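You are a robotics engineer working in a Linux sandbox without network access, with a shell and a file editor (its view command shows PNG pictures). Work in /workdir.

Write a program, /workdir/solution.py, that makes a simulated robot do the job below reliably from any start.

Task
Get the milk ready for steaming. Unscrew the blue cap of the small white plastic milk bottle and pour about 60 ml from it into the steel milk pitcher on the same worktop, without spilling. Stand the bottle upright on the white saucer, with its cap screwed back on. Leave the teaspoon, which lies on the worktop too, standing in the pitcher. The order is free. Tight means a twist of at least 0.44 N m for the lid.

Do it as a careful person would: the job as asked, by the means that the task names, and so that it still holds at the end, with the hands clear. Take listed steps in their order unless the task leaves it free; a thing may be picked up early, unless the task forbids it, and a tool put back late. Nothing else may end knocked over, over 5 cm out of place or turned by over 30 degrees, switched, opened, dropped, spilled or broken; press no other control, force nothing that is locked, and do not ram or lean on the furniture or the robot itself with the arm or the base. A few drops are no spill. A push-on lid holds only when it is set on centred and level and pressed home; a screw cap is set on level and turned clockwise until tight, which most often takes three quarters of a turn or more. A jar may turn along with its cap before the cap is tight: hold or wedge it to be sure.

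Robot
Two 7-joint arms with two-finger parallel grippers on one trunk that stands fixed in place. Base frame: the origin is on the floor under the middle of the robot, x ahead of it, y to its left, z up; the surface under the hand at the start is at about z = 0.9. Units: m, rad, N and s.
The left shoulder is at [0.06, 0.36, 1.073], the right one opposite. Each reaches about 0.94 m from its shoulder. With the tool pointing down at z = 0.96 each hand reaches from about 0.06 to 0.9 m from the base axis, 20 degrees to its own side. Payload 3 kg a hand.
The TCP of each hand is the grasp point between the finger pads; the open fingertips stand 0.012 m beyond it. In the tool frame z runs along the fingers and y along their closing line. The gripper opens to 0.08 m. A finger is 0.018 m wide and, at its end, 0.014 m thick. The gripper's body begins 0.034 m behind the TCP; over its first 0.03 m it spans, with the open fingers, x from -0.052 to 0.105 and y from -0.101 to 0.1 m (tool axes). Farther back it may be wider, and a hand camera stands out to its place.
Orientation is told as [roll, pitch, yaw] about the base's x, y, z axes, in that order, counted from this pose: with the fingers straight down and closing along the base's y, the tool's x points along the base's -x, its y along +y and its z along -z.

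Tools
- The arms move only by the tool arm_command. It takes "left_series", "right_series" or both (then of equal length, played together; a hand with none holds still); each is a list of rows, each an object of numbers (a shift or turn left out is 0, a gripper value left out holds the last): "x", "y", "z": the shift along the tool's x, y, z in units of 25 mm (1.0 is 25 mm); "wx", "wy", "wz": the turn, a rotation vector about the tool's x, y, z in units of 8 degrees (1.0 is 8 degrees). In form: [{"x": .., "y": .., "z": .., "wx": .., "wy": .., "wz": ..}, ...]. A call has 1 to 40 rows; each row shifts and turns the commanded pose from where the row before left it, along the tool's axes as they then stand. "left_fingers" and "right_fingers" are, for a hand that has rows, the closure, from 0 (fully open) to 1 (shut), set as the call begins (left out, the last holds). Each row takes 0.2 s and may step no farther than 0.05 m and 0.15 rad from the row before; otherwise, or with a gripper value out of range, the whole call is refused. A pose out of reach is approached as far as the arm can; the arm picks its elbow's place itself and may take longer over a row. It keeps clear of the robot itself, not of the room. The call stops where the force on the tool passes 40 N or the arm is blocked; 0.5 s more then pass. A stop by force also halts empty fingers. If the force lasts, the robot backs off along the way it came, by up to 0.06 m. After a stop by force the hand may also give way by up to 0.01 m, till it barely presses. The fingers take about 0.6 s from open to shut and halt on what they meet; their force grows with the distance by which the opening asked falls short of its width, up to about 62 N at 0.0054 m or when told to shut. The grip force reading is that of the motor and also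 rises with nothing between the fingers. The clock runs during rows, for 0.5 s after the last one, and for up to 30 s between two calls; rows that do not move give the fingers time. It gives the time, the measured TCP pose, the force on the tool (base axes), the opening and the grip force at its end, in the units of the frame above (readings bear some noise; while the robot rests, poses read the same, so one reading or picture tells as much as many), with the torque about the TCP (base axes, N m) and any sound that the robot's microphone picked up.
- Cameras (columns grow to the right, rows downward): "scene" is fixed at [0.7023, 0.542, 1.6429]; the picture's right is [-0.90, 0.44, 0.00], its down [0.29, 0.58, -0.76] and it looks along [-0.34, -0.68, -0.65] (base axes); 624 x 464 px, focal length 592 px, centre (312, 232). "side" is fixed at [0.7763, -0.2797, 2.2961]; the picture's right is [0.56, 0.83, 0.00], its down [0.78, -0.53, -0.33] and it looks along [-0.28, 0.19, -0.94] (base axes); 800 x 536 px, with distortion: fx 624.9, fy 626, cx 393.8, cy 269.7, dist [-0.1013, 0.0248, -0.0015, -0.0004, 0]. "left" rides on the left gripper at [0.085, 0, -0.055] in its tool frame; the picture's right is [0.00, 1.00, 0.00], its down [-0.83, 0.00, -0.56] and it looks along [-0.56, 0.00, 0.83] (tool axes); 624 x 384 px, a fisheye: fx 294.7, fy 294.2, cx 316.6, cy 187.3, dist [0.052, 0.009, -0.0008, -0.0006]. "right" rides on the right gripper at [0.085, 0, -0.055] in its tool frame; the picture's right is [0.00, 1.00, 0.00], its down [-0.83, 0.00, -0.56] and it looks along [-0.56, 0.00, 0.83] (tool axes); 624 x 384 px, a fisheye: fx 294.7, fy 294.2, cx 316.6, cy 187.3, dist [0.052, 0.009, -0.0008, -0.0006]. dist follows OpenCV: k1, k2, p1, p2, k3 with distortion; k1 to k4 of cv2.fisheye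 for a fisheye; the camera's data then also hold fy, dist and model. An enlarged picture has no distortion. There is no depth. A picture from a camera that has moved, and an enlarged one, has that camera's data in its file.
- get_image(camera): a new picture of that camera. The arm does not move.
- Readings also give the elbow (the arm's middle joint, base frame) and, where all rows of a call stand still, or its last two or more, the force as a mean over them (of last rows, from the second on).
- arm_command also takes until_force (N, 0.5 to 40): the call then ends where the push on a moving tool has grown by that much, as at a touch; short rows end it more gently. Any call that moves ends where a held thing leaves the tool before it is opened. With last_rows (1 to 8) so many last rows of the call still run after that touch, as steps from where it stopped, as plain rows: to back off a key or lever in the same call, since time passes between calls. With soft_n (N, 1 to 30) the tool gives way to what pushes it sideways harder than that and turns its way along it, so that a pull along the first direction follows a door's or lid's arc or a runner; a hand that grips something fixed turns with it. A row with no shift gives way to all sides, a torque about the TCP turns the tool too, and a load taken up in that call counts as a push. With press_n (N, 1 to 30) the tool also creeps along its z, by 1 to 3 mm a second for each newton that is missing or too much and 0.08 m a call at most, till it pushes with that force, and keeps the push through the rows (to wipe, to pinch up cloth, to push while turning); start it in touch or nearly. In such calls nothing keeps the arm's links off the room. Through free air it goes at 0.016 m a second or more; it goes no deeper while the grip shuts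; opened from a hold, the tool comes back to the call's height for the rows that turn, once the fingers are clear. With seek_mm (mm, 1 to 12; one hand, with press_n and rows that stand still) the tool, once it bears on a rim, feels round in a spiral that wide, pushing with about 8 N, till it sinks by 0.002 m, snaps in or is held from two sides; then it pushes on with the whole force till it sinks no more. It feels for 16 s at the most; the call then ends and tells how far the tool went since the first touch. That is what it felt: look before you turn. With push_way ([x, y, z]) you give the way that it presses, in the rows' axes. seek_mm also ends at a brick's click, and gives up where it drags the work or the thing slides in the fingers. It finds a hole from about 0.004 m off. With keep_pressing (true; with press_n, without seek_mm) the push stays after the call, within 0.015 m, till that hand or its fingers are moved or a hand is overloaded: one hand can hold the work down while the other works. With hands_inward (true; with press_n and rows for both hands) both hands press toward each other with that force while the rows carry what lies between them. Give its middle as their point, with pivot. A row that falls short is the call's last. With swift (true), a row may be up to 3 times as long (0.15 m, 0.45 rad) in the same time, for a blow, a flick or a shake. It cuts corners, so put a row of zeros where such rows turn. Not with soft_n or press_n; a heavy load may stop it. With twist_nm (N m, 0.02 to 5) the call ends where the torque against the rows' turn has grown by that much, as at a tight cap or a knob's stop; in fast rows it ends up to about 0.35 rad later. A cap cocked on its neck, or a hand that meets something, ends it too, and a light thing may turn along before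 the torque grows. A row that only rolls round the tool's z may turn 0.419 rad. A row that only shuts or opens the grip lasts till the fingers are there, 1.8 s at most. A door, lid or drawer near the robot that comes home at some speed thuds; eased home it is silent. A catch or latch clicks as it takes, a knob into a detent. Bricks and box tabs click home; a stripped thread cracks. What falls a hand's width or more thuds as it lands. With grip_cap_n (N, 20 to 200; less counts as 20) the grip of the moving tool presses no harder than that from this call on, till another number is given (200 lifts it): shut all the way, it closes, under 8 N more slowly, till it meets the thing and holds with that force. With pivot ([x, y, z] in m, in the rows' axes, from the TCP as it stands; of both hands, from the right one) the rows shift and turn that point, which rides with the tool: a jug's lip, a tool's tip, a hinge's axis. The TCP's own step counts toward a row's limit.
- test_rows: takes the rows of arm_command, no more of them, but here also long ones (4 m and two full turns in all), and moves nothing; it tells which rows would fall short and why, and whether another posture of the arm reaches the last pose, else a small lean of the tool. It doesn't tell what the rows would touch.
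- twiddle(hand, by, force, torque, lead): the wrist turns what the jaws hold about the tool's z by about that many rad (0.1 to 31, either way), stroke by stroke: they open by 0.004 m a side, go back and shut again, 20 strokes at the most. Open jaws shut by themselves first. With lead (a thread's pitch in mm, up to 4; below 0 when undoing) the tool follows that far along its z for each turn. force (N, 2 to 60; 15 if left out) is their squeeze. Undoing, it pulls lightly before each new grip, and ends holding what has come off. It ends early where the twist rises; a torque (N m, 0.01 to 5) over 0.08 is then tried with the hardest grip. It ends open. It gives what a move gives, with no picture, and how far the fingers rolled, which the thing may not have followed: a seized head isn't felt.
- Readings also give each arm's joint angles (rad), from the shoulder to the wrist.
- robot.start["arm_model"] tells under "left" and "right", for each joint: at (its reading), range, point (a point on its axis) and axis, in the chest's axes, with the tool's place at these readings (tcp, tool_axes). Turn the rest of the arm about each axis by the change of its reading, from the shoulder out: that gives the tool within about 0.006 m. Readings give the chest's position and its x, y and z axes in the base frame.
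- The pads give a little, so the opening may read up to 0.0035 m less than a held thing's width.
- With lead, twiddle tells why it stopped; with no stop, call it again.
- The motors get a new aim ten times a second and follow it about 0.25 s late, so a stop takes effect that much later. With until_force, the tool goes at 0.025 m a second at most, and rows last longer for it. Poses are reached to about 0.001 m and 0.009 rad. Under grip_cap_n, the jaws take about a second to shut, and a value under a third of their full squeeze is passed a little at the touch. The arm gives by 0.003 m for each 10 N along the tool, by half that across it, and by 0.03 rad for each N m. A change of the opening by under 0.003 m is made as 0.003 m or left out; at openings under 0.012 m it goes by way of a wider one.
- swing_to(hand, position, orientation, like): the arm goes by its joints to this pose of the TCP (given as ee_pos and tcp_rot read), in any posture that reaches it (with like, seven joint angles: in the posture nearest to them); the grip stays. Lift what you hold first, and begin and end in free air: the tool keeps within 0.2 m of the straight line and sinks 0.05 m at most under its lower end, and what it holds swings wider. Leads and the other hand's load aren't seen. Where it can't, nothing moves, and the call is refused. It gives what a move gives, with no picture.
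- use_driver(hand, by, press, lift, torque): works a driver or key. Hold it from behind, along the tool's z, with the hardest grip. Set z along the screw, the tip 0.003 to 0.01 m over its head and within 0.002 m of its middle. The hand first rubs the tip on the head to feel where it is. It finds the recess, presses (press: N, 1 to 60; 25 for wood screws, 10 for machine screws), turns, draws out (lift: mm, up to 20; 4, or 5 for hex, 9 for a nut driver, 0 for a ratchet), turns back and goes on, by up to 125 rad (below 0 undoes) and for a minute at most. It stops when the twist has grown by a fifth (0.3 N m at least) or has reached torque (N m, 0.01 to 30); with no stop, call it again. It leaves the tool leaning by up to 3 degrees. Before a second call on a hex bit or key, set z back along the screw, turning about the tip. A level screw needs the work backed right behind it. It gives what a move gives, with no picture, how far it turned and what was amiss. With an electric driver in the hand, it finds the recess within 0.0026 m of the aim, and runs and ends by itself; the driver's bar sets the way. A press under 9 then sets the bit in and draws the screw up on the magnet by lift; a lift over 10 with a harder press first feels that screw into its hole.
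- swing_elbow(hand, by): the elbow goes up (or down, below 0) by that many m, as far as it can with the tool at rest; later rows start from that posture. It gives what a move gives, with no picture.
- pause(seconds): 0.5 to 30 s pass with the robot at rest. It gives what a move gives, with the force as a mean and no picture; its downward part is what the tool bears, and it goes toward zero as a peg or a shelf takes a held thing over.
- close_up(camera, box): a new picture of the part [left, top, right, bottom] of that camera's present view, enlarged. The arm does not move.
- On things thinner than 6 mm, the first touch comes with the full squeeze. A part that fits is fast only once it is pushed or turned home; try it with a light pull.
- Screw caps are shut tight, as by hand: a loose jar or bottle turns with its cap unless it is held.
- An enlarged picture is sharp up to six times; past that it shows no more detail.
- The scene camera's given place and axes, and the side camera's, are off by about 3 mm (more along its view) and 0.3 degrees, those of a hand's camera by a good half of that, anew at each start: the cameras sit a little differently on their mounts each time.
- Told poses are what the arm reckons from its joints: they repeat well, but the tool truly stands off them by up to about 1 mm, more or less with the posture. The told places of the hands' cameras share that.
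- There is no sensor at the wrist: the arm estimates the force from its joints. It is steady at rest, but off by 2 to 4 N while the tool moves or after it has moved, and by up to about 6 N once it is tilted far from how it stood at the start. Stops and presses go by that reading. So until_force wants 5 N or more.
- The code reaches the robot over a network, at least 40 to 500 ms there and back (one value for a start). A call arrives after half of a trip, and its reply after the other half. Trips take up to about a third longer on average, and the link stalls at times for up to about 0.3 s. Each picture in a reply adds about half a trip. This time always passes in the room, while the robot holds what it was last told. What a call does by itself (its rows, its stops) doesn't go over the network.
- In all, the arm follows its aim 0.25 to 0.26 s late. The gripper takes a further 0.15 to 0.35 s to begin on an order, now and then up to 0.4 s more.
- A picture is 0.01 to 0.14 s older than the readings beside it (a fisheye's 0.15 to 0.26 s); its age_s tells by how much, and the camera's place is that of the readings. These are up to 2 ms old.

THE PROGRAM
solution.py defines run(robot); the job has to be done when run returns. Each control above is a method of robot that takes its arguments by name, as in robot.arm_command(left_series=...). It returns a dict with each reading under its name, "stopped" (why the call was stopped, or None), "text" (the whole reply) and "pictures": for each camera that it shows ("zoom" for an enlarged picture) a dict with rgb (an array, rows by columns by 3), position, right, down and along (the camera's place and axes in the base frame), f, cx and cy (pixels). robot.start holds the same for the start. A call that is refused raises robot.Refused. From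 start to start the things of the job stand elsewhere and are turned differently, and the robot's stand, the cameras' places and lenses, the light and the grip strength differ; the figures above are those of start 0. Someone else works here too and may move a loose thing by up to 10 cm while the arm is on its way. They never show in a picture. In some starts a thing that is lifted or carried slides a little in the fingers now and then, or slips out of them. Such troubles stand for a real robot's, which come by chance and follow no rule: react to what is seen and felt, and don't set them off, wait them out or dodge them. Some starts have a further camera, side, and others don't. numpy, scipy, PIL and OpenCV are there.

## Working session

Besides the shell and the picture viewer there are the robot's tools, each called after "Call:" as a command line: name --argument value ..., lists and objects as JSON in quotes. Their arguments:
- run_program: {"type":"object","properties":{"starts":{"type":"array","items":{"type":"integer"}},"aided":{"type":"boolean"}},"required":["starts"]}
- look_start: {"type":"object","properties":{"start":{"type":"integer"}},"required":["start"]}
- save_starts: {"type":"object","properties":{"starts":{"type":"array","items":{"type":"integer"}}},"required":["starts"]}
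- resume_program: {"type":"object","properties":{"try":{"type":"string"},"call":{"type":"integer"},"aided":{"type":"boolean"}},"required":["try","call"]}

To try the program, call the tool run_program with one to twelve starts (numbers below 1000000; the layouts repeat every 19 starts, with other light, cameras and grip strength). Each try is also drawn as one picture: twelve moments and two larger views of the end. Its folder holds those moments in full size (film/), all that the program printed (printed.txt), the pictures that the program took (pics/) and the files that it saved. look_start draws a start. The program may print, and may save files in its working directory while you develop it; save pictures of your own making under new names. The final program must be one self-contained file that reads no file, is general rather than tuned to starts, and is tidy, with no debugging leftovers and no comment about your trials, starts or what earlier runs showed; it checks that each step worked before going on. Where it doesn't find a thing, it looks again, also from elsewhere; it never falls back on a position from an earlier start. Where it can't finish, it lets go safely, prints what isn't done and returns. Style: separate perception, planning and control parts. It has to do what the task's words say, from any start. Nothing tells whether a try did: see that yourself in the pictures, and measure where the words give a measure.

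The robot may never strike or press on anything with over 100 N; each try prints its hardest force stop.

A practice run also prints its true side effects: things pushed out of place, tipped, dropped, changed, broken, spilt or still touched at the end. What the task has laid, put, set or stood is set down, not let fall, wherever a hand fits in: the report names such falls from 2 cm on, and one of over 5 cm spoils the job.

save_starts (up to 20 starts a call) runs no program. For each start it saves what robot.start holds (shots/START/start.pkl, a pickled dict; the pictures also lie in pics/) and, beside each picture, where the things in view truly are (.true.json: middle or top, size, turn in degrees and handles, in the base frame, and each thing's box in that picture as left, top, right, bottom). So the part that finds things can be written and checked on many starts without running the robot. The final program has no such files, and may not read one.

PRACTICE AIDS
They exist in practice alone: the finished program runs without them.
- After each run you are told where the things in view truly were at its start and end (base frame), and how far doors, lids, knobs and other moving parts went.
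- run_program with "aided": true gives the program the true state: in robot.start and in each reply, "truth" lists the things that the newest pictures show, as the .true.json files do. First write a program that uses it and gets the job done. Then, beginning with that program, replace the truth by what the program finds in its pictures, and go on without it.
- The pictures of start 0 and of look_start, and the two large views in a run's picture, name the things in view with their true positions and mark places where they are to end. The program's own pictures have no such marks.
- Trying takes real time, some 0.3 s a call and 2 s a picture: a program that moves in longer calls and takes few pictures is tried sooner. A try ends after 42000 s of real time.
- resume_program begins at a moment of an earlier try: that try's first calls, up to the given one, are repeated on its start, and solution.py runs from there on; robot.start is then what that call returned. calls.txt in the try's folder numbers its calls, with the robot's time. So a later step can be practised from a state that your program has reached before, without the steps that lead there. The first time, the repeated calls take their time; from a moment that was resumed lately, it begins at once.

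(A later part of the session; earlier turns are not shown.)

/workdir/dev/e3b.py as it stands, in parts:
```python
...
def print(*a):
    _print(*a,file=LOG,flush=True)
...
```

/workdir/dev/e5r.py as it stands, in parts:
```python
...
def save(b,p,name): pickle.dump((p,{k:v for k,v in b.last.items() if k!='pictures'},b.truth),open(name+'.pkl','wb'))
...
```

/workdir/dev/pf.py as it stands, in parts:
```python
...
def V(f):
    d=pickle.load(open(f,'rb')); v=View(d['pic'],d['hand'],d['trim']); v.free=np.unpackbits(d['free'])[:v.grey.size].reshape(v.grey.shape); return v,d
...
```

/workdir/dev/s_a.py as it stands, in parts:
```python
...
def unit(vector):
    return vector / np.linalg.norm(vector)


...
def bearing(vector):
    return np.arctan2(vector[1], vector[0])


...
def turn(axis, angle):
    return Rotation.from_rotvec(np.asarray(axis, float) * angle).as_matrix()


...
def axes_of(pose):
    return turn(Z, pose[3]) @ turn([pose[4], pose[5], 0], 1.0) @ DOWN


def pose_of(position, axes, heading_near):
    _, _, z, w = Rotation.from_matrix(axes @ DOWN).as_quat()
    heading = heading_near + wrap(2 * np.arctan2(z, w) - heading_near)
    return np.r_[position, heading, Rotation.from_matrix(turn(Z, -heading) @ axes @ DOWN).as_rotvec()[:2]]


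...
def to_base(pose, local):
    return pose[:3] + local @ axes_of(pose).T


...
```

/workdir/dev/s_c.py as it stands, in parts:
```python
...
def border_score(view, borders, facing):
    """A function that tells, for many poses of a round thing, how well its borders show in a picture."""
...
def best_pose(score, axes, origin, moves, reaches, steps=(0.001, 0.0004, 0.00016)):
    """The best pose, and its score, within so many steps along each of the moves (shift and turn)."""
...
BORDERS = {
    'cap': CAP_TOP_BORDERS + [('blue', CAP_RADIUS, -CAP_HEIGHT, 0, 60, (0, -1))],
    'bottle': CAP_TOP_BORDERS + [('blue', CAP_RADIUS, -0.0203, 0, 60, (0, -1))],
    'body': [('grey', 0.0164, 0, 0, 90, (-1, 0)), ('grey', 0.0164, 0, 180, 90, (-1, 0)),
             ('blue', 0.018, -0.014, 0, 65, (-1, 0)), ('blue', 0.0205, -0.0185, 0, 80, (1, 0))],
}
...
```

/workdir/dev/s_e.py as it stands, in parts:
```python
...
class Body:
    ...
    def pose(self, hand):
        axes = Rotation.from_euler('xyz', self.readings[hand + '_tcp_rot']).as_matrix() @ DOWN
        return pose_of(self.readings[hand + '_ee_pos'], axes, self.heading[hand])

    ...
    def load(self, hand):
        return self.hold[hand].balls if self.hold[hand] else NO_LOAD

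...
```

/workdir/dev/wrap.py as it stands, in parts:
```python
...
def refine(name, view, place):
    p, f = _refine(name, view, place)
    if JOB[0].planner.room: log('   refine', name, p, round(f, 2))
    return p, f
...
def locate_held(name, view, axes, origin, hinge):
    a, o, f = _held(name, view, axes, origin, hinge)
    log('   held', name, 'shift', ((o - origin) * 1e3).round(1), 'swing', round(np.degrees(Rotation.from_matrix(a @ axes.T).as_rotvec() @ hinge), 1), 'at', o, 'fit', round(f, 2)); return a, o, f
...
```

View /workdir/runs/021_start117/film.png

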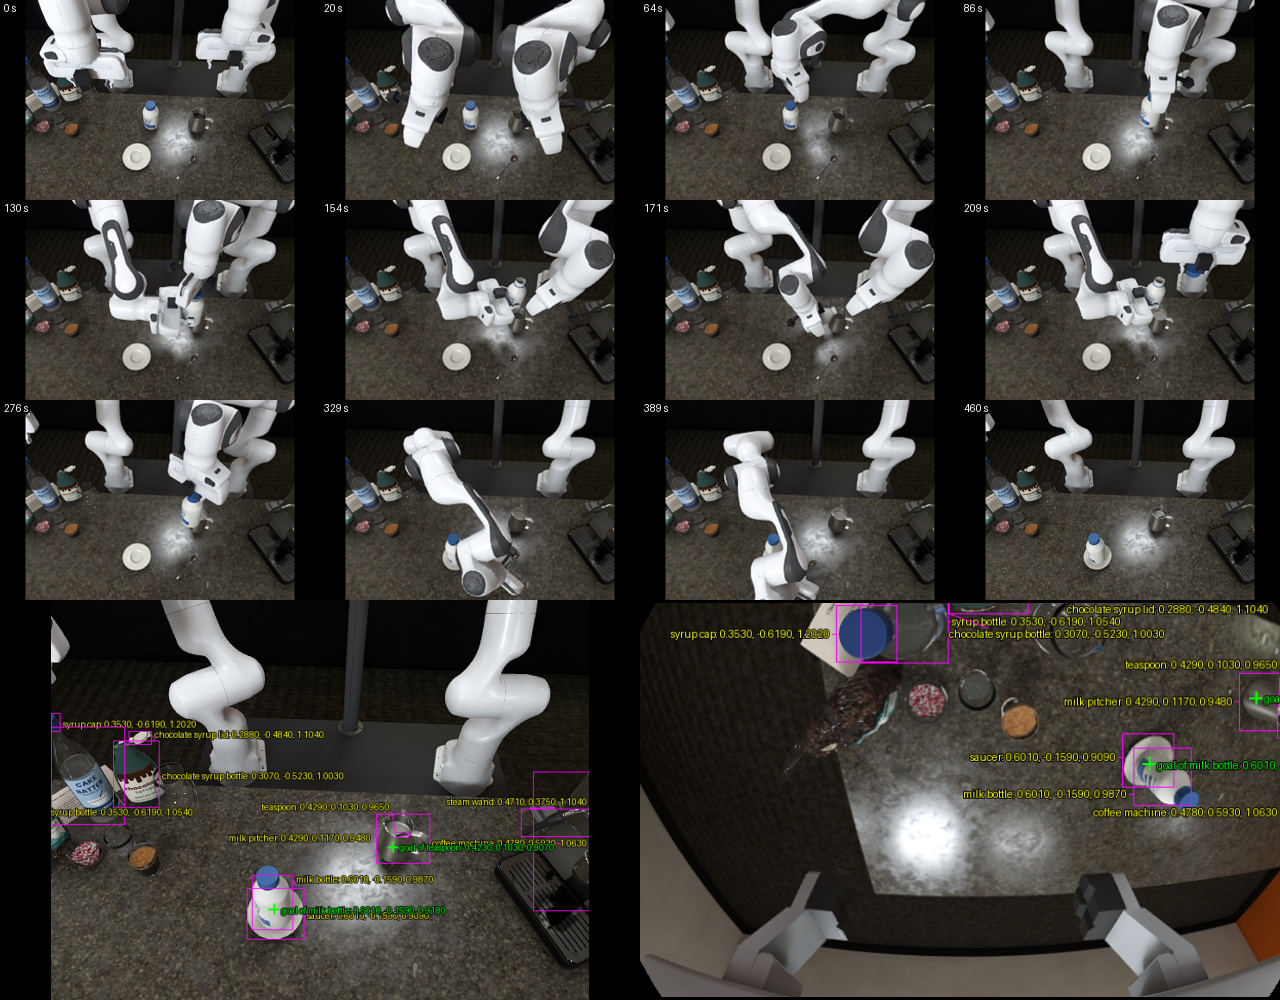

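```bash
cd /workdir/dev && grep -n "refine saucer\|refine bottle\|refine pitcher\|survey" ../runs/021_start117/log.txt | cut -c1-260 | grep -v "arm_command\|get_image\|close_up"; cat pf.py | head -20; cat > /tmp/w.py <<'E'
import sys; sys.path.insert(0,'/workdir/dev')
from pf import *
import glob
for f in sorted(glob.glob('/workdir/runs/021_start117/v*.pkl')):
    n=int(f[-7:-4])
    if n<140: continue
    d=pickle.load(open(f,'rb')); v=V(f); v=v[0] if isinstance(v,tuple) else v
    if v.picture.get('model')=='fisheye':
        p,fit=refine('bottle',v,np.array([0.603,-0.161,0.908,0])); print(n,d['clock'],d['hand'],p.round(4),round(fit,2))
E
python3 /tmp/w.py; ls ../runs/021_start117/film
```

```text
23:   survey [0.2    1.0625] {'bottle': array([ 0.4304, -0.1128,  0.9   ,  0.    ]), 'saucer': array([ 0.6035, -0.1625,  0.9   ,  0.    ]), 'pitcher': array([ 0.4297,  0.1016,  0.9   , -2.06  ]), 'spoon': array([0.6342, 0.0532, 0.9   , 2.4635])} {'left': array
29:   refine bottle [ 0.4324 -0.114   0.9     0.    ] 0.79
34:   refine bottle [ 0.4324 -0.1142  0.9     0.    ] 0.6
71:   refine pitcher [ 0.4283  0.0991  0.9    -2.06  ] 0.75
75:   refine pitcher [ 0.4283  0.0987  0.9    -2.06  ] 0.68
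172:   refine saucer [ 0.6047 -0.1633  0.9     0.    ] 0.72
176:   refine saucer [ 0.6051 -0.1627  0.9     0.    ] 0.66
186:   refine bottle [ 0.6009 -0.1653  0.908   0.    ] 0.7
257:   refine pitcher [ 0.4265  0.0999  0.9    -2.06  ] 0.51
270:   refine pitcher [ 0.4218  0.1041  0.9    -1.98  ] 0.6
import pickle,glob,sys
for f in 'abcdef': exec(open(f'/workdir/dev/s_{f}.py').read())
np.set_printoptions(precision=4,suppress=True,linewidth=200)
def V(f):
    d=pickle.load(open(f,'rb')); v=View(d['pic'],d['hand'],d['trim']); v.free=np.unpackbits(d['free'])[:v.grey.size].reshape(v.grey.shape); return v,d
if __name__=='__main__':
  ims=[]
  for a in sys.argv[1:]:
    r,n=a.split(':'); v,d=V(f'/workdir/runs/{r}/v{int(n):03d}.pkl')
    p,f=refine('pitcher',v,d['places']['pitcher']); t=d['truth']['milk pitcher']; y=np.radians(t['yaw']); tp=np.array(t['centre'])+.018*level(y)
    print(a,p,f,tp,y)
    for part in OUTLINES['pitcher']:
        sc=outline_score(v,[part]); print([round(float(sc(turn(Z,p[3])[None],p[None,:3],tol)[0]),2) for tol in(0,.0003,.0005,.001)])
    im=v.picture['rgb'].copy(); im[v.free==0]//=2; im=cv2.resize(im,None,fx=2,fy=2)
    for part in OUTLINES['pitcher']:
        for q in v.project(p[:3]+part[0]@turn(Z,p[3]).T): cv2.circle(im,tuple(np.int32(q*2+.5)),1,(255,0,0),-1)
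    ims.append(cv2.resize(im,(640,640)))
  cv2.imwrite('out/a.png',np.hstack(ims)[...,::-1])
144 298.3 left [ 0.5998 -0.1654  0.908   0.    ] 0.49
150 312.6 right [ 0.5943 -0.1697  0.908   0.    ] 0.0
154 318.3 right [ 0.5943 -0.1697  0.908   0.    ] 0.0
168 349.0 left [ 0.5998 -0.168   0.908   0.    ] 0.68
175 363.3 right [ 0.608  -0.1682  0.908   0.    ] 0.0
179 368.6 right [ 0.5943 -0.1697  0.908   0.    ] 0.0
185 377.2 right [ 0.5964 -0.1652  0.908   0.    ] 0.4
189 382.7 right [ 0.5943 -0.1697  0.908   0.    ] 0.0
201 415.0 left [ 0.5943 -0.1697  0.908   0.    ] 0.0
212 448.3 right [ 0.5943 -0.1697  0.908   0.    ] 0.0
214 448.3 right [ 0.5943 -0.1697  0.908   0.    ] 0.0
00_0s.png
01_20s.png
02_64s.png
03_86s.png
04_130s.png
05_154s.png
06_171s.png
07_209s.png
08_276s.png
09_329s.png
10_389s.png
11_460s.png
```

```bash
cd /workdir/dev && sed -n 166,203p ../runs/021_start117/log.txt | grep -v "get_image\|close_up" | cut -c1-215; python3 - <<'E'
from PIL import Image
ims=[Image.open(f'/workdir/runs/021_start117/film/{n}.png') for n in ('09_329s','10_389s')]
print(ims[0].size)
w,h=ims[0].size; o=Image.new('RGB',(2*w,h))
for i,m in enumerate(ims): o.paste(m,(i*w,0))
o.save('out/a.png')
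E
```

```text
130 t=284.1 approach/go arm_command {left: 23} | l [0.5987, -0.1601, 1.0985] [0.019, -0.01, -0.765] F[-0.2, -1.1, -3.2] g0.0407 40.6 el[0.27, 0.19, 1.26] 
   held bottle shift [-1.5  0.4  0.7] swing 0.9 at [ 0.6012 -0.1623  1.1005] fit 0.52
   refine saucer [ 0.6047 -0.1633  0.9     0.    ] 0.72
135 t=287.4 stand_bottle/approach arm_command {left: 4} | l [0.6023, -0.1608, 1.08] [0.025, -0.031, -0.773] F[0.2, -1.5, -1.9] g0.0407 40.8 el[0.27, 0.19, 1.26] 
   refine saucer [ 0.6051 -0.1627  0.9     0.    ] 0.66
138 t=289.7 stand_bottle/put_down arm_command {left: 3} | l [0.6028, -0.161, 1.0702] [0.025, -0.031, -0.765] F[0.4, -0.8, -0.8] g0.0407 40.8 el[0.27, 0.19, 1.26] 
139 t=291.6 stand_bottle/put_down arm_command {until_force: 7.0, left: 11} | l [0.6025, -0.1607, 1.0666] [0.025, -0.031, -0.765] F[-0.1, -1.1, -0.7] g0.0407 40.5 el[0.27, 0.19, 1.26] | STOP stopped in row 6 (left ha
    {'stopped in row 6 (left hand)': "the force on the tool changed by as much as was asked; the commanded pose now lies on the row's line, as far along as the tool got"} [[0.06, -0.01, 0.24]]
140 t=294.0 stand_bottle/put_down arm_command {left: 5, left_fingers: 0.125, grip_cap_n: 200} | l [0.6025, -0.1607, 1.0666] [0.025, -0.031, -0.765] F[0.2, -1.4, 0.9] g0.0697 0.1 el[0.27, 0.19, 1.26] 
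141 t=295.6 stand_bottle/put_down arm_command {left: 4} | l [0.6029, -0.1606, 1.1008] [0.025, -0.031, -0.765] F[0.5, -2.3, -1.1] g0.0697 0.0 el[0.27, 0.19, 1.26] 
   choose ('left', array([ 0.5638, -0.1244,  1.2   , -0.7656,  0.    ,  0.    ]), 0.0, 1) 0.5 s
143 t=298.3 find/go arm_command {left: 8} | l [0.5636, -0.1244, 1.201] [0.0, -0.002, -0.764] F[1.4, -2.2, 0.4] g0.0697 0.1 el[0.24, 0.21, 1.3] 
   refine bottle [ 0.6009 -0.1653  0.908   0.    ] 0.7
146 t=305.2 park/travel arm_command {left: 26} | l [0.3811, 0.4791, 1.4017] [0.0, 0.007, -0.002] F[0.5, -1.0, -1.1] g0.0697 0.1 el[-0.02, 0.38, 1.39] 
   choose ('right', array([ 0.6588,  0.0334,  0.916 , -0.6781,  0.    ,  0.6109]), 0.5, 3) 1.6 s
   choose ('right', array([ 0.6588,  0.0334,  0.916 , -0.6781,  0.    ,  0.6109]), 0.5, 3) 0.8 s
149 t=312.6 approach/go arm_command {right: 28} | r [0.6588, 0.0328, 1.0554] [0.0, 0.609, -0.679] F[0.2, 1.7, -0.8] g0.0801 0.1 el[0.33, -0.26, 1.23] 
   refine spoon [0.6351 0.0526 0.9    2.4523] 0.53
152 t=315.9 lift_spoon/approach arm_command {right: 5, right_fingers: 0.725, grip_cap_n: 200} | r [0.6587, 0.0328, 1.0556] [0.0, 0.609, -0.679] F[0.2, 1.7, -0.6] g0.0216 0.0 el[0.33, -0.26, 1.23] 
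153 t=318.3 lift_spoon/approach arm_command {right: 8} | r [0.6587, 0.0332, 0.9404] [0.0, 0.609, -0.686] F[0.1, 1.2, -0.4] g0.0216 0.1 el[0.34, -0.26, 1.22] 
   refine spoon [0.6358 0.053  0.9    2.4603] 0.6
156 t=323.1 fetch_spoon/lift_spoon arm_command {until_force: 5.0, right: 15} | r [0.6602, 0.033, 0.9151] [0.0, 0.609, -0.686] F[-1.0, -0.4, 1.2] g0.0216 0.0 el[0.34, -0.26, 1.21] | STOP stopped in row 15 (right hand
    {'stopped in row 15 (right hand)': "the force on the tool changed by as much as was asked; the commanded pose now lies on the row's line, as far along as the tool got"} [[-0.02, -0.23, -0.07]]
157 t=324.5 fetch_spoon/lift_spoon arm_command {right: 3} | r [0.6601, 0.0329, 0.9163] [0.0, 0.609, -0.686] F[-0.3, -0.3, 0.1] g0.0216 0.1 el[0.34, -0.26, 1.21] 
158 t=327.3 lift_spoon/take arm_command {right: 9, right_fingers: 1.0, grip_cap_n: 60} | r [0.6602, 0.0329, 0.9161] [-0.007, 0.616, -0.689] F[-0.8, 0.3, -0.1] g0.0066 63.8 el[0.34, -0.26, 1.2] 
159 t=329.1 fetch_spoon/lift_spoon arm_command {right: 5} | r [0.6603, 0.033, 0.944] [-0.007, 0.616, -0.691] F[0.5, 0.8, -1.9] g0.0066 64.0 el[0.34, -0.26, 1.21] 
(640, 400)
```

View /workdir/dev/out/a.png

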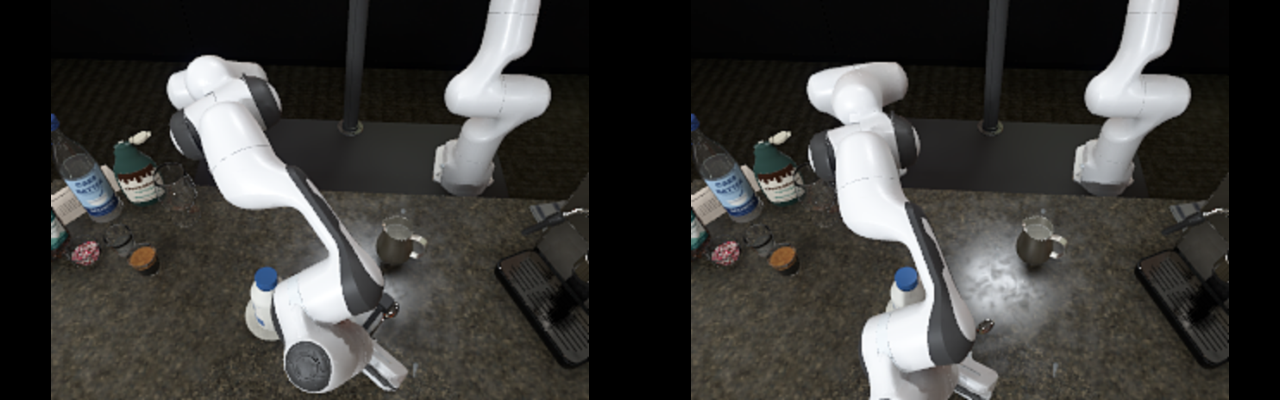

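```bash
cd /workdir/dev && for d in ../runs/02[01]_*; do echo -n "$(basename $d) "; grep "stand_bottle/put_down arm_command {until" $d/log.txt | tail -1 | sed 's/.*| \([lr]\) \[/\1 [/' | cut -c1-80 | tr '\n' ' '; grep "refine saucer" $d/log.txt | tail -1 | cut -c17-36 | tr '\n' ' '; grep "refine bottle.*0.908" $d/log.txt | tail -1 | cut -c17-36; done
```

```text
020_start100 r [0.6814, -0.1292, 1.064] [0.005, 0.012, 0.358] F[0.7, 0.0, -0.8] g0.0407 39.6   [ 0.6812 -0.1286  0  [ 0.6844 -0.1273  0
020_start101 r [0.6237, -0.2846, 1.065] [0.002, -0.025, 0.131] F[-1.8, 0.8, 0.5] g0.0403 36.9  [ 0.6229 -0.2832  0  [ 0.6197 -0.2829  0
020_start102 r [0.7708, -0.1314, 1.0642] [-0.003, 0.03, 0.312] F[0.5, 1.8, -1.9] g0.0403 38.8  [ 0.7705 -0.1312  0  [ 0.7747 -0.1277  0
020_start103 r [0.7198, -0.1757, 1.065] [-0.008, -0.262, 0.276] F[-2.1, -1.0, -2.3] g0.0405 3  [ 0.7152 -0.176   0  [ 0.7119 -0.1718  0
020_start104 r [0.7366, -0.1151, 1.0644] [0.003, 0.01, 0.344] F[1.4, 0.5, -2.9] g0.0406 44.7   [ 0.7355 -0.1149  0  [ 0.7383 -0.1139  0
020_start105 l [0.6962, -0.0123, 1.0649] [0.016, -0.018, -0.523] F[0.1, 1.1, -2.2] g0.0403 40  [ 0.6966 -0.0122  0  [ 0.6958 -0.0135  0
020_start106 r [0.7154, -0.2496, 1.0643] [-0.005, -0.016, 0.169] F[-0.5, -1.0, -0.7] g0.0408   [ 0.7135 -0.2496  0  [ 0.7109 -0.2478  0
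020_start107 r [0.6499, -0.2364, 1.0653] [0.002, -0.024, 0.208] F[-0.5, -0.3, -1.4] g0.0402 4  [ 0.6483 -0.2358  0  [ 0.6469 -0.2378  0
020_start108 l [0.5885, -0.0611, 1.0702] [0.002, -0.031, -0.674] F[-0.8, -0.3, -1.7] g0.0402   [ 0.5914 -0.0619  0  [ 0.5898 -0.0623  0
020_start109 r [0.6918, -0.1258, 1.0647] [-0.005, -0.014, 0.361] F[-0.8, 0.2, -1.9] g0.0406 3  [ 0.6909 -0.125   0  [ 0.6891 -0.1243  0
020_start110 r [0.7433, -0.0684, 1.0658] [0.002, 0.037, 0.407] F[0.1, 1.1, -2.9] g0.0401 48.9  [ 0.7401 -0.0692  0  [ 0.7472 -0.0664  0
020_start111 r [0.6986, -0.0915, 1.0646] [-0.007, 0.024, 0.398] F[-0.6, 1.5, -2.7] g0.0407 38  [ 0.6964 -0.0915  0  [ 0.7009 -0.0895  0
021_start112 r [0.6766, -0.1646, 1.065] [0.0, 0.017, 0.309] F[0.6, -0.5, -2.7] g0.0406 44.1 e  [ 0.6757 -0.1648  0  [ 0.6799 -0.1636  0
021_start113 r [0.6806, -0.3214, 1.0654] [0.003, -0.019, 0.061] F[-0.7, 3.1, -3.3] g0.0408 40  [ 0.678 -0.32   0.9  [ 0.6763 -0.3214  0
021_start114 r [0.6618, -0.1617, 1.0649] [0.004, -0.023, 0.316] F[-1.9, -0.3, -1.1] g0.0403 4  [ 0.6593 -0.1619  0  [ 0.6575 -0.1627  0
021_start115 r [0.6863, -0.2178, 1.0638] [0.0, 0.026, 0.227] F[-1.9, 2.9, -1.9] g0.0405 42.5   [ 0.6836 -0.2179  0  [ 0.6878 -0.2177  0
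021_start116 r [0.7221, -0.1102, 1.0644] [0.0, 0.019, 0.356] F[-1.0, -0.5, -1.9] g0.0403 40.9  [ 0.7194 -0.1102  0  [ 0.7229 -0.1089  0
021_start117 l [0.6025, -0.1607, 1.0666] [0.025, -0.031, -0.765] F[-0.1, -1.1, -0.7] g0.0407   [ 0.6051 -0.1627  0  [ 0.6009 -0.1653  0
021_start118 r [0.6599, -0.129, 1.0644] [0.005, 0.01, 0.375] F[-2.0, -2.5, 0.2] g0.0406 38.0   [ 0.6587 -0.1292  0  [ 0.6619 -0.1288  0
021_start2001 r [0.6248, -0.2833, 1.0645] [0.003, -0.009, 0.141] F[1.0, 0.8, -2.5] g0.0403 39.  [ 0.6223 -0.283   0  [ 0.6219 -0.2845  0
021_start2002 r [0.7713, -0.1317, 1.0646] [0.002, 0.017, 0.316] F[-0.2, 0.2, -2.8] g0.0404 40.  [ 0.7705 -0.1314  0  [ 0.7741 -0.13    0
021_start2003 r [0.7164, -0.1768, 1.0649] [0.0, -0.008, 0.265] F[-0.5, 1.3, -2.3] g0.0403 44.6  [ 0.7141 -0.1771  0  [ 0.715  -0.1769  0
021_start2004 r [0.7362, -0.1148, 1.065] [-0.003, 0.01, 0.347] F[0.5, 1.4, -3.3] g0.0403 43.6   [ 0.7355 -0.1143  0  [ 0.7395 -0.1124  0
021_start2005 l [0.6968, -0.0138, 1.0649] [0.007, -0.037, -0.534] F[-0.7, -0.1, -3.2] g0.0403   [ 0.6958 -0.0123  0  [ 0.6942 -0.0127  0
```

```bash
cd /workdir/dev && for s in 38 40 46 52 58; do f=../runs/017_start$s/log.txt; n=$(grep -n "stand_bottle/put_down arm_command {until" $f | tail -1 | cut -d: -f1); echo "== $s"; sed -n "$((n-22)),\$p" $f | grep -E "held|T milk bottle|T lid|T saucer|refine bottle|refine saucer|put_down arm_command \{until" | cut -c1-170 | head -12; done
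```

```text
== 38
      T milk bottle [0.662, -0.159, 1.018] 138.0 2
      T lid [0.659, -0.159, 1.09] 141.0 2
      T milk bottle [0.662, -0.16, 1.018] 138.0 2
      T lid [0.66, -0.16, 1.09] 141.0 2
      T milk bottle [0.662, -0.159, 1.018] 138.0 2
   held bottle shift [ 0.4 -0.3  0.3] swing -0.3 at [ 0.6588 -0.1594  1.0998] fit 0.51
      T milk bottle [0.662, -0.16, 1.018] 138.0 2
   refine saucer [ 0.659  -0.1621  0.9     0.    ] 0.9
      T milk bottle [0.662, -0.162, 1.0] 137.0 1
      T lid [0.66, -0.162, 1.072] 141.0 1
   refine saucer [ 0.6587 -0.1623  0.9     0.    ] 0.88
      T milk bottle [0.66, -0.162, 0.991] 138.0 1
== 40
   held bottle shift [-0.5  0.5 -0.5] swing -1.5 at [ 0.5419 -0.1987  1.0833] fit 0.52
      T milk bottle [0.716, -0.114, 1.021] 124.0 1
      T lid [0.717, -0.114, 1.093] 132.0 1
   held bottle shift [-0.1 -0.2  0.2] swing -0.2 at [ 0.7169 -0.1126  1.1001] fit 0.54
   refine saucer [ 0.7191 -0.1107  0.9     0.    ] 0.7
      T milk bottle [0.718, -0.112, 1.004] 125.0 1
      T lid [0.719, -0.112, 1.076] 132.0 1
      T milk bottle [0.717, -0.112, 1.004] 125.0 1
   refine saucer [ 0.7185 -0.1101  0.9     0.    ] 0.65
      T milk bottle [0.716, -0.112, 0.992] 124.0 2
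      T lid [0.718, -0.112, 1.064] 132.0 2
155 t=311.0 stand_bottle/put_down arm_command {until_force: 7.0, right: 10} | r [0.7205, -0.1109, 1.0648] [0.002, 0.031, 0.36] F[-0.3, -0.2, -0.9] g0.0408 37.0 el[0.29, -
== 46
   held bottle shift [-2.1 -0.   0.8] swing 0.6 at [0.7037 0.051  1.0845] fit 0.49
      T milk bottle [0.715, -0.177, 1.018] 149.0 1
      T lid [0.714, -0.177, 1.09] 140.0 1
   held bottle shift [-0.7  0.2 -0.1] swing -0.4 at [ 0.7134 -0.1756  1.0986] fit 0.57
   refine saucer [ 0.714  -0.1753  0.9     0.    ] 0.75
      T milk bottle [0.716, -0.177, 1.002] 149.0 1
      T lid [0.715, -0.177, 1.074] 140.0 1
   refine saucer [ 0.7142 -0.1758  0.9     0.    ] 0.7
      T milk bottle [0.715, -0.177, 0.992] 149.0 1
      T lid [0.715, -0.177, 1.064] 140.0 1
150 t=298.0 stand_bottle/put_down arm_command {until_force: 7.0, right: 11} | r [0.7162, -0.1762, 1.0646] [0.003, -0.25, 0.274] F[-1.5, 0.9, -2.2] g0.0407 40.4 el[0.23, -
      T milk bottle [0.715, -0.177, 0.988] 149.0 1
== 52
   held bottle shift [-1.6  0.4  1.3] swing 1.7 at [0.5811 0.0397 1.0853] fit 0.42
      T milk bottle [0.693, -0.124, 1.018] 26.0 1
      T lid [0.691, -0.125, 1.09] 45.0 1
   held bottle shift [-0.3 -0.4  0.2] swing -0.2 at [ 0.6902 -0.1239  1.0987] fit 0.5
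   refine saucer [ 0.6896 -0.1244  0.9     0.    ] 0.88
      T milk bottle [0.692, -0.124, 1.001] 26.0 1
      T lid [0.691, -0.125, 1.073] 45.0 1
   refine saucer [ 0.6898 -0.1242  0.9     0.    ] 0.8
      T milk bottle [0.692, -0.125, 0.991] 26.0 1
      T lid [0.69, -0.125, 1.063] 46.0 1
165 t=284.8 stand_bottle/put_down arm_command {until_force: 7.0, right: 11} | r [0.6913, -0.1238, 1.0645] [0.004, -0.03, 0.36] F[1.0, 0.8, -1.8] g0.0401 43.3 el[0.25, -0.
      T milk bottle [0.692, -0.125, 0.988] 26.0 1
== 58
      T milk bottle [0.684, -0.22, 1.02] 143.0 1
      T lid [0.683, -0.22, 1.092] 142.0 1
      T lid [0.682, -0.22, 1.092] 142.0 1
      T lid [0.683, -0.22, 1.092] 142.0 1
   held bottle shift [ 0.5 -0.2 -0.5] swing -2.6 at [ 0.6831 -0.2186  1.0989] fit 0.55
   refine saucer [ 0.6838 -0.2178  0.9     0.    ] 0.73
      T milk bottle [0.682, -0.22, 1.003] 143.0 1
      T lid [0.683, -0.219, 1.075] 142.0 1
   refine saucer [ 0.6836 -0.2182  0.9     0.    ] 0.67
      T milk bottle [0.681, -0.22, 0.993] 143.0 1
      T lid [0.683, -0.219, 1.065] 142.0 1
146 t=298.9 stand_bottle/put_down arm_command {until_force: 7.0, right: 10} | r [0.6843, -0.2186, 1.0645] [0.002, 0.023, 0.227] F[-0.3, 1.7, -1.8] g0.0403 37.9 el[0.23, -
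```

```bash
cd /workdir/dev && for s in 38 40 46 52 58 57 49; do f=../runs/017_start$s/log.txt; n=$(grep -n "stand_bottle/put_down arm_command {until" $f | tail -1 | cut -d: -f1); echo "== $s"; sed -n "$n,\$p" $f | grep -E "T milk bottle|T lid|T saucer|refine bottle|put_down arm_command|find/go" | cut -c1-130 | sed 's/arm_command//; s/stand_bottle.put_down//' | head -16; done
```

```text
== 38
158 t=339.1   {until_force: 7.0, right: 11} | r [0.6603, -0.162, 1.0645] [0.0, -0.024, 0.326] F[-0
      T milk bottle [0.661, -0.162, 0.988] 138.0 1
      T lid [0.659, -0.162, 1.06] 141.0 1
159 t=341.4   {right: 5, right_fingers: 0.125, grip_cap_n: 200} | r [0.6603, -0.162, 1.0645] [0.0,
      T milk bottle [0.659, -0.163, 0.987] 137.0 3
      T lid [0.656, -0.163, 1.059] 141.0 3
160 t=343.0   {right: 4} | r [0.6604, -0.162, 1.0992] [0.0, -0.024, 0.326] F[0.0, -1.5, 0.5] g0.06
162 t=345.4 find/go  {right: 6} | r [0.6583, -0.1597, 1.1994] [-0.002, -0.002, 0.326] F[-0.8, 1.3, -0.3] g0.0695 0.0 el
   refine bottle [ 0.657  -0.1625  0.908   0.    ] 0.63
195 t=431.3 find/go  {right: 25} | r [0.3322, -0.0141, 1.2] [0.002, -0.002, 0.906] F[0.3, -0.9, -0.5] g0.08 0.1 el[-0.0
== 40
155 t=311.0   {until_force: 7.0, right: 10} | r [0.7205, -0.1109, 1.0648] [0.002, 0.031, 0.36] F[-
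      T milk bottle [0.716, -0.112, 0.988] 124.0 2
      T lid [0.718, -0.112, 1.06] 132.0 2
156 t=313.1   {right: 5, right_fingers: 0.125, grip_cap_n: 200} | r [0.7196, -0.1108, 1.0645] [0.0
      T milk bottle [0.719, -0.112, 0.987] 124.0 4
      T lid [0.724, -0.112, 1.059] 131.0 4
157 t=314.6   {right: 4} | r [0.7197, -0.1113, 1.0997] [0.002, 0.03, 0.359] F[0.4, -0.7, 0.8] g0.0
159 t=316.7 find/go  {right: 6} | r [0.7168, -0.1125, 1.1997] [0.002, -0.002, 0.36] F[0.8, 0.8, 0.8] g0.0699 0.1 el[0.2
   refine bottle [ 0.719  -0.1122  0.908   0.    ] 0.31
   refine bottle [ 0.726 -0.11   0.908  0.   ] 0.65
192 t=394.3 find/go  {left: 23} | l [0.4598, 0.1141, 1.1998] [-0.004, 0.003, -0.553] F[-0.4, -0.7, 1.2] g0.0801 0.1 el[
== 46
150 t=298.0   {until_force: 7.0, right: 11} | r [0.7162, -0.1762, 1.0646] [0.003, -0.25, 0.274] F[
      T milk bottle [0.715, -0.177, 0.988] 149.0 1
      T lid [0.715, -0.177, 1.06] 140.0 1
151 t=300.1   {right: 5, right_fingers: 0.125, grip_cap_n: 200} | r [0.7161, -0.1762, 1.0646] [0.0
      T milk bottle [0.714, -0.177, 0.987] 149.0 1
      T lid [0.713, -0.175, 1.059] 140.0 1
152 t=301.6   {right: 4} | r [0.7163, -0.1762, 1.0997] [0.003, -0.248, 0.274] F[-0.3, 0.6, 0.5] g0
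154 t=303.6 find/go  {right: 6} | r [0.7131, -0.1767, 1.1997] [0.0, -0.005, 0.276] F[0.8, -2.4, -0.1] g0.0695 0.0 el[0.
   refine bottle [ 0.714  -0.1739  0.908   0.    ] 0.85
175 t=352.3 find/go  {left: 19} | l [0.728, 0.1533, 1.2021] [-0.002, -0.003, -0.297] F[-3.1, 1.2, -1.6] g0.0 44.4 el[0.
192 t=382.8 find/go  {left: 24} | l [0.7542, 0.275, 1.1986] [0.002, -0.002, -1.251] F[-2.4, 0.9, 1.2] g0.022 0.0 el[0.2
210 t=414.9 put_aside/put_down  {left: 4} | l [0.5473, 0.1168, 0.9235] [0.002, 0.52, -0.459] F[-2.2, 0.4, -0.1] g0.004 
211 t=416.8 put_aside/put_down  {until_force: 7.0, left: 10} | l [0.5475, 0.1162, 0.9169] [0.0, 0.525, -0.459] F[-2.1, 
212 t=418.9 put_aside/put_down  {left: 5, left_fingers: 0.725, grip_cap_n: 200} | l [0.5474, 0.1162, 0.9169] [0.0, 0.52
213 t=420.4 put_aside/put_down  {left: 4} | l [0.5475, 0.1161, 0.9518] [0.0, 0.525, -0.459] F[0.2, 1.0, -1.6] g0.022 0.
230 t=455.3 find/go  {right: 36} | r [0.5374, 0.1259, 1.1999] [0.002, 0.005, 0.792] F[0.3, -0.5, 1.2] g0.0223 0.1 el[0.
== 52
165 t=284.8   {until_force: 7.0, right: 11} | r [0.6913, -0.1238, 1.0645] [0.004, -0.03, 0.36] F[1
      T milk bottle [0.692, -0.125, 0.988] 26.0 1
      T lid [0.691, -0.125, 1.06] 46.0 1
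166 t=287.0   {right: 5, right_fingers: 0.125, grip_cap_n: 200} | r [0.6913, -0.1238, 1.0644] [0.0
      T milk bottle [0.69, -0.126, 0.987] 26.0 2
      T lid [0.688, -0.127, 1.059] 46.0 2
167 t=288.3   {right: 4} | r [0.6913, -0.1239, 1.0991] [0.004, -0.03, 0.36] F[0.8, 0.4, 0.4] g0.07
169 t=290.1 find/go  {right: 6} | r [0.69, -0.1226, 1.1999] [-0.004, 0.003, 0.354] F[-0.2, 1.0, 0.4] g0.0702 0.0 el[0.2
   refine bottle [ 0.6896 -0.1252  0.908   0.    ] 0.72
195 t=344.0 find/go  {left: 19} | l [0.7422, 0.1986, 1.202] [-0.002, -0.009, -0.225] F[-0.4, 0.7, -0.6] g0.0 42.5 el[0.
231 t=437.0 find/go  {left: 31} | l [0.3769, 0.1743, 1.2001] [0.0, -0.003, -0.529] F[-0.3, 0.7, 0.8] g0.0801 0.0 el[0.0
== 58
146 t=298.9   {until_force: 7.0, right: 10} | r [0.6843, -0.2186, 1.0645] [0.002, 0.023, 0.227] F[
      T milk bottle [0.682, -0.219, 0.988] 143.0 1
      T lid [0.683, -0.219, 1.06] 142.0 1
147 t=301.0   {right: 5, right_fingers: 0.125, grip_cap_n: 200} | r [0.6837, -0.2184, 1.0643] [0.0
      T milk bottle [0.683, -0.219, 0.987] 143.0 2
      T lid [0.686, -0.219, 1.059] 142.0 2
148 t=302.5   {right: 4} | r [0.6836, -0.2185, 1.0991] [0.002, 0.023, 0.227] F[1.1, 0.3, -1.6] g0.
150 t=304.6 find/go  {right: 6} | r [0.6816, -0.2191, 1.1997] [0.002, 0.0, 0.222] F[2.3, 1.5, -1.2] g0.0702 0.0 el[0.22
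   refine bottle [ 0.688  -0.2177  0.908   0.    ] 0.87
168 t=333.7 find/go  {left: 25} | l [0.5478, 0.0644, 1.2003] [-0.002, -0.005, -0.546] F[-1.2, -0.3, 0.0] g0.022 0.2 el[
199 t=404.7 find/go  {left: 18} | l [0.3898, 0.0155, 1.1999] [-0.004, 0.0, -0.803] F[-0.8, -0.1, 1.6] g0.0798 0.0 el[0.
== 57
148 t=278.3   {until_force: 7.0, right: 10} | r [0.6601, -0.1628, 1.0638] [-0.003, 0.019, 0.321] F
      T milk bottle [0.659, -0.164, 0.988] 147.0 1
      T lid [0.66, -0.163, 1.06] 148.0 1
149 t=280.5   {right: 5, right_fingers: 0.125, grip_cap_n: 200} | r [0.6597, -0.1631, 1.0638] [-0.
      T milk bottle [0.659, -0.163, 0.987] 146.0 2
      T lid [0.661, -0.161, 1.059] 148.0 2
150 t=281.8   {right: 4} | r [0.6595, -0.1634, 1.0984] [-0.003, 0.016, 0.313] F[-1.1, -1.2, -2.8] 
152 t=283.7 find/go  {right: 6} | r [0.6563, -0.1619, 1.2006] [0.004, 0.0, 0.321] F[1.3, -0.4, -1.6] g0.0703 0.1 el[0.2
   refine bottle [ 0.6619 -0.1599  0.908   0.    ] 0.87
186 t=359.1 find/go  {left: 18} | l [0.3301, -0.014, 1.1995] [-0.002, 0.0, -0.948] F[-1.3, -0.6, 0.9] g0.0794 0.1 el[0.
== 49
158 t=306.7   {until_force: 7.0, right: 10} | r [0.7154, -0.25, 1.0647] [0.004, -0.01, 0.171] F[-1
      T milk bottle [0.715, -0.25, 0.988] 139.0 1
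      T lid [0.714, -0.25, 1.06] 141.0 1
159 t=308.8   {right: 5, right_fingers: 0.125, grip_cap_n: 200} | r [0.7153, -0.2499, 1.0647] [-0.
      T milk bottle [0.713, -0.251, 0.987] 138.0 2
      T lid [0.71, -0.251, 1.059] 140.0 2
160 t=310.3   {right: 4} | r [0.7149, -0.2499, 1.0998] [-0.003, -0.016, 0.171] F[-0.3, -1.2, -1.5]
162 t=312.5 find/go  {right: 6} | r [0.7136, -0.2503, 1.1991] [0.003, 0.005, 0.161] F[0.5, -0.6, -0.7] g0.0702 0.2 el[0
   refine bottle [ 0.7122 -0.2492  0.908   0.    ] 0.74
181 t=347.4 find/go  {right: 31} | r [0.538, 0.1541, 1.1994] [0.001, 0.005, 1.867] F[1.8, -1.1, -0.2] g0.0216 0.0 el[0.
188 t=353.6 find/go  {right: 14} | r [0.4648, 0.2132, 1.2005] [0.0, -0.002, 0.822] F[0.3, -0.8, -1.5] g0.0216 0.0 el[0.
195 t=358.9 find/go  {right: 9} | r [0.604, 0.0868, 1.1997] [0.002, 0.0, 0.824] F[0.3, -0.4, -1.0] g0.0216 0.0 el[0.25,
227 t=434.0 find/go  {right: 19} | r [0.369, 0.0174, 1.2003] [0.005, -0.002, 0.883] F[-0.5, -0.7, 0.2] g0.0799 0.0 el[0
```

```bash
cd /workdir/dev && ls -d ../runs/0* | sed 's/.*runs.//; s/_start.*//' | uniq -c | tr '\n' ' '; cat > /tmp/sw.py <<'E'
import sys; sys.path.insert(0,'/workdir/dev')
from pf import *
rows=[]
for f in sorted(glob.glob('/workdir/runs/01[3-7]_*/v*.pkl')):
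    d=pickle.load(open(f,'rb'))
    if 'measure' not in d.get('where',[])[-1:] or d['pic'].get('model')=='fisheye' or 'hold' not in d: continue
    h=d['hand']; k=d['hold'][h]
    if not k or k[0]!='bottle' or not d['truth'].get('lid'): continue
    v,_=V(f); pose=d['pose'][h]; A=axes_of(pose); axes=A@k[1]; origin=to_base(pose,k[2]); hinge=A[:,1]
    a,o,fit=locate_held('bottle',v,axes,origin,hinge)
    sight=unit(origin-v.position); across=unit(np.cross(sight,hinge)); depth=25*np.linalg.norm(origin-v.position)
    moves=np.vstack([np.c_[[across,np.cross(sight,across),depth*sight],np.zeros((3,3))],np.r_[0,0,0,40*hinge]])
    score=border_score(v,BORDERS['bottle'],bearing(-sight@axes))
    t=d['truth']; up=unit(np.array(t['lid']['centre'])-t['milk bottle']['centre'])
    flat=pose_of(pose[:3],A,pose[3]); a0=turn(Z,pose[3])
    _,o0,_=best_pose(score,a0,origin,moves,[12,12,4,0],[0.001]); _,o0,fit0=best_pose(score,a0,o0,moves,[3,3,2,0],[0.001,0.0004,0.00016,0.00006])
    sw=lambda u: np.degrees(np.cross(Z,u)@hinge)
    print(f[14:], h[0], 'handpitch %.1f meas %.1f true %.1f tilt %s gain %.3f fit %.2f'%(np.degrees(pose[5]),sw(a[:,2]),sw(up),t['milk bottle']['tilt'],fit-fit0,fit), ((o-o0)*1e3).round(1), flush=True)
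E
timeout 560 python3 /tmp/sw.py > out/sw.txt; wc -l out/sw.txt; awk '{print $1,$2,$4,$6,$8,$10,$12,$14}' out/sw.txt | sed 's/_start/s/; s/.pkl//' | paste - - - | head -70
```

```text
      1 002       2 003       1 004       1 005      10 006       4 007       5 008      12 009       1 010       1 011       1 012       1 013       6 014       1 015      12 016      12 017       1 018       1 019      12 020      12 021 138 out/sw.txt
014s38/v036 l 0.2 1.2 0.5 0 0.068 0.59	014s38/v039 l -0.9 -2.2 -1.6 1 0.155 0.53	014s40/v036 l -0.1 1.0 0.0 0 0.038 0.56
014s48/v036 l -0.2 0.8 0.0 0 0.043 0.60	014s48/v039 l -1.3 -2.6 -0.8 1 0.161 0.49	014s55/v036 l 0.2 1.0 0.0 0 0.076 0.53
014s55/v039 l -0.5 -2.0 -0.8 1 0.153 0.49	016s38/v036 l 0.1 1.0 0.0 0 0.068 0.58	016s38/v039 l -0.9 -2.3 -0.8 1 0.129 0.52
016s38/v191 l 0.1 2.2 -5.7 1 0.013 0.27	016s38/v199 l -0.1 2.7 39.3 0 0.025 0.30	016s39/v036 l 0.1 1.1 0.0 0 0.065 0.58
016s39/v039 l -1.1 -2.4 -1.6 1 0.207 0.54	016s39/v126 l -0.3 1.3 2.4 3 0.061 0.46	016s39/v136 l -1.5 2.4 1.6 2 0.099 0.60
016s39/v155 r 0.2 -0.9 0.0 0 0.071 0.53	016s40/v036 l -0.0 1.1 0.4 0 0.054 0.59	016s40/v039 l -1.5 -2.5 -0.8 1 0.173 0.52
016s40/v113 l 0.5 -0.6 0.8 1 0.055 0.44	016s40/v123 l 1.2 2.2 1.1 1 0.062 0.56	016s41/v036 l 0.0 0.9 0.0 0 0.059 0.57
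016s41/v039 l -0.6 -1.9 -0.8 1 0.154 0.52	016s44/v036 l -0.1 0.6 0.0 0 0.038 0.62	016s44/v039 l -0.8 -1.2 -0.8 1 0.139 0.56
016s44/v109 l 0.3 -1.5 0.0 0 0.068 0.47	016s44/v119 l 1.6 2.5 1.7 2 0.072 0.56	016s44/v151 r 0.3 1.6 0.0 0 0.025 0.47
016s44/v155 r -1.2 -0.7 -1.7 2 0.059 0.60	016s45/v036 l -0.0 1.0 0.0 0 0.067 0.62	016s45/v039 l -0.9 -2.0 -1.6 1 0.190 0.53
016s45/v115 l -0.0 -1.4 -0.0 1 0.094 0.42	016s45/v125 l 1.2 3.0 1.7 2 0.067 0.50	016s45/v144 r 0.2 -0.8 -0.3 1 0.071 0.50
016s45/v148 r 1.0 1.6 1.0 1 -0.100 0.43	016s46/v036 l 0.2 1.1 0.0 0 0.036 0.53	016s46/v039 l -0.9 -2.3 -0.8 1 0.177 0.50
016s46/v106 l -0.3 0.6 1.6 2 0.002 0.41	016s46/v116 l -0.6 2.4 1.4 2 0.029 0.49	016s46/v135 r -0.3 1.6 0.0 0 0.001 0.44
016s46/v139 r -2.0 -0.9 -1.7 2 0.106 0.55	016s49/v036 l 0.3 1.0 0.0 0 0.086 0.62	016s49/v039 l -0.7 -1.8 -0.8 1 0.188 0.52
016s49/v116 l -0.1 -0.8 0.8 1 0.046 0.43	016s49/v126 l 0.6 2.8 1.1 2 0.084 0.54	016s49/v145 r 0.3 -1.1 0.0 0 0.069 0.53
016s49/v149 r 1.6 2.3 0.9 1 0.026 0.57	016s52/v036 l -0.3 0.5 -0.2 1 -0.001 0.51	016s52/v039 l -0.8 -2.3 -0.8 1 0.112 0.48
016s52/v130 l 0.2 -1.3 0.8 1 0.090 0.41	016s52/v140 l 1.2 1.8 1.1 1 0.132 0.61	016s52/v159 r -0.0 1.1 0.3 1 0.073 0.54
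016s52/v163 r -0.8 -1.8 0.0 1 -0.001 0.51	016s54/v036 l 0.0 1.3 0.6 1 0.063 0.53	016s54/v052 l 0.2 1.0 0.0 0 0.067 0.52
016s54/v055 l -0.9 -2.5 -1.6 1 0.178 0.49	016s54/v125 l -0.1 -1.3 0.0 0 0.085 0.41	016s54/v135 l 1.3 2.8 2.2 2 0.099 0.51
016s54/v154 r 0.3 1.8 0.0 0 0.005 0.43	016s54/v158 r -1.6 -0.1 -1.8 2 0.017 0.49	016s55/v036 l -0.1 0.6 -0.6 1 0.036 0.51
016s55/v039 l -0.6 -2.0 -0.8 1 0.128 0.49	016s55/v114 l -0.0 -1.6 0.0 0 0.090 0.42	016s55/v124 l 1.5 2.2 1.1 1 0.087 0.54
016s55/v143 r 0.0 -1.0 0.0 1 0.064 0.49	016s55/v147 r 1.1 0.2 1.8 1 -0.002 0.51	016s56/v036 l -0.0 0.7 -1.1 1 0.026 0.57
016s56/v039 l -0.8 -3.0 -1.6 2 0.173 0.53	017s38/v036 l 0.0 1.0 0.5 0 0.058 0.59	017s38/v041 l -1.2 -1.7 -0.8 1 0.086 0.51
017s38/v117 l -1.4 0.1 -0.7 0 0.001 0.59	017s38/v128 l -1.8 0.4 -0.5 1 0.020 0.61	017s38/v146 r 0.0 1.7 0.0 0 0.040 0.47
017s38/v151 r -1.8 -0.4 -1.8 2 0.032 0.51	017s39/v036 l -0.2 1.1 0.0 0 0.057 0.59	017s39/v041 l -1.4 -2.3 -1.6 1 0.179 0.54
017s39/v119 l 0.3 -0.1 -1.4 2 0.001 0.52	017s39/v130 l 0.2 0.0 -0.4 2 0.000 0.52	017s39/v148 r -0.2 1.8 0.3 0 0.007 0.49
017s39/v153 r -2.1 -2.7 -1.7 2 0.013 0.54	017s40/v036 l -0.1 0.9 -0.7 0 0.025 0.59	017s40/v041 l -0.8 -2.1 -0.8 1 0.159 0.52
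017s40/v114 l 0.2 0.4 0.2 1 0.020 0.57	017s40/v125 l -0.0 1.4 0.1 1 0.071 0.57	017s40/v143 r -0.1 -1.3 0.0 0 0.037 0.52
017s40/v148 r 0.6 -0.8 0.7 1 0.046 0.54	017s41/v036 l -0.1 1.3 0.0 0 0.096 0.59	017s41/v041 l -1.5 -2.4 -0.8 1 0.154 0.52
017s41/v115 l 0.5 1.0 0.4 1 0.071 0.58	017s41/v126 l -0.3 1.1 0.0 0 0.080 0.57	017s46/v036 l -0.1 1.1 -0.4 0 0.051 0.59
017s46/v041 l -1.2 -2.3 -0.8 1 0.172 0.50	017s46/v104 l 0.6 1.6 1.2 2 0.067 0.48	017s46/v115 l -1.0 -0.9 -2.1 2 0.067 0.52
017s46/v138 r -14.3 0.6 -0.7 1 0.031 0.49	017s46/v143 r -14.8 -0.3 -0.8 1 0.020 0.57	017s49/v036 l 0.0 1.0 0.0 0 0.078 0.63
017s49/v041 l -0.8 -1.9 -0.8 1 0.193 0.53	017s49/v112 l 0.5 0.8 0.8 1 0.073 0.58	017s49/v123 l -0.5 0.4 -0.5 1 0.004 0.56
017s49/v146 r 0.2 -1.0 0.0 0 0.070 0.53	017s49/v151 r 1.2 2.0 0.8 1 0.017 0.55	017s52/v036 l -0.1 1.0 0.5 1 0.044 0.54
017s52/v041 l -1.1 -2.5 -0.8 1 0.172 0.47	017s52/v124 l 1.4 0.4 -0.3 1 0.007 0.58	017s52/v135 l 1.1 1.1 -0.3 1 0.086 0.47
017s52/v153 r -0.2 1.7 0.5 0 0.015 0.42	017s52/v158 r -1.7 -0.1 -1.8 1 -0.002 0.50	017s54/v036 l 0.2 1.0 0.0 0 0.066 0.52
017s54/v059 l -0.2 1.3 0.0 1 0.105 0.50	017s54/v064 l -1.1 -1.9 -0.8 1 0.140 0.48	017s54/v128 l 0.8 0.7 0.4 1 0.039 0.56
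017s54/v139 l -0.3 1.0 0.0 0 0.098 0.56	017s54/v157 r 0.0 -1.0 0.0 0 0.063 0.48	017s54/v162 r 0.8 -0.3 1.0 1 0.006 0.52
017s56/v036 l 0.1 1.3 0.0 0 0.060 0.56	017s56/v041 l -1.0 -2.2 -0.8 1 0.163 0.51	017s56/v116 l 0.2 2.2 1.2 2 0.023 0.50
017s56/v127 l -2.2 0.6 -0.1 1 0.031 0.52	017s56/v145 r 0.0 1.2 0.0 1 0.017 0.48	017s56/v150 r -1.1 -0.1 -0.8 1 0.002 0.57
017s57/v036 l 0.1 1.1 0.0 0 0.058 0.57	017s57/v041 l -1.0 -2.5 -0.8 1 0.143 0.53	017s57/v107 l 0.7 1.0 0.0 0 0.117 0.58
017s57/v118 l -0.3 -0.5 -1.1 1 0.018 0.61	017s57/v136 r -0.1 -0.9 0.0 0 0.071 0.54	017s57/v141 r 1.1 0.2 1.0 1 0.004 0.53
017s58/v036 l 0.1 1.2 0.0 0 0.066 0.59	017s58/v041 l -0.9 -2.4 -0.8 1 0.186 0.52	017s58/v105 l 2.1 1.5 0.5 1 0.094 0.50
017s58/v116 l 0.7 0.4 -1.2 1 0.016 0.54	017s58/v134 r 0.0 1.4 0.3 0 0.034 0.50	017s58/v139 r -1.2 -2.4 -0.8 1 -0.006 0.55
017s66/v036 l 0.1 1.0 0.0 0 0.055 0.61	017s66/v041 l -1.1 -2.5 -1.6 1 0.155 0.49	017s66/v109 l 1.1 1.3 2.6 3 0.043 0.47
017s66/v120 l -0.2 2.9 2.3 2 0.155 0.56	017s66/v138 r -0.3 -1.5 -0.7 0 0.059 0.51	017s66/v143 r 1.0 -0.4 1.3 1 0.018 0.51
```

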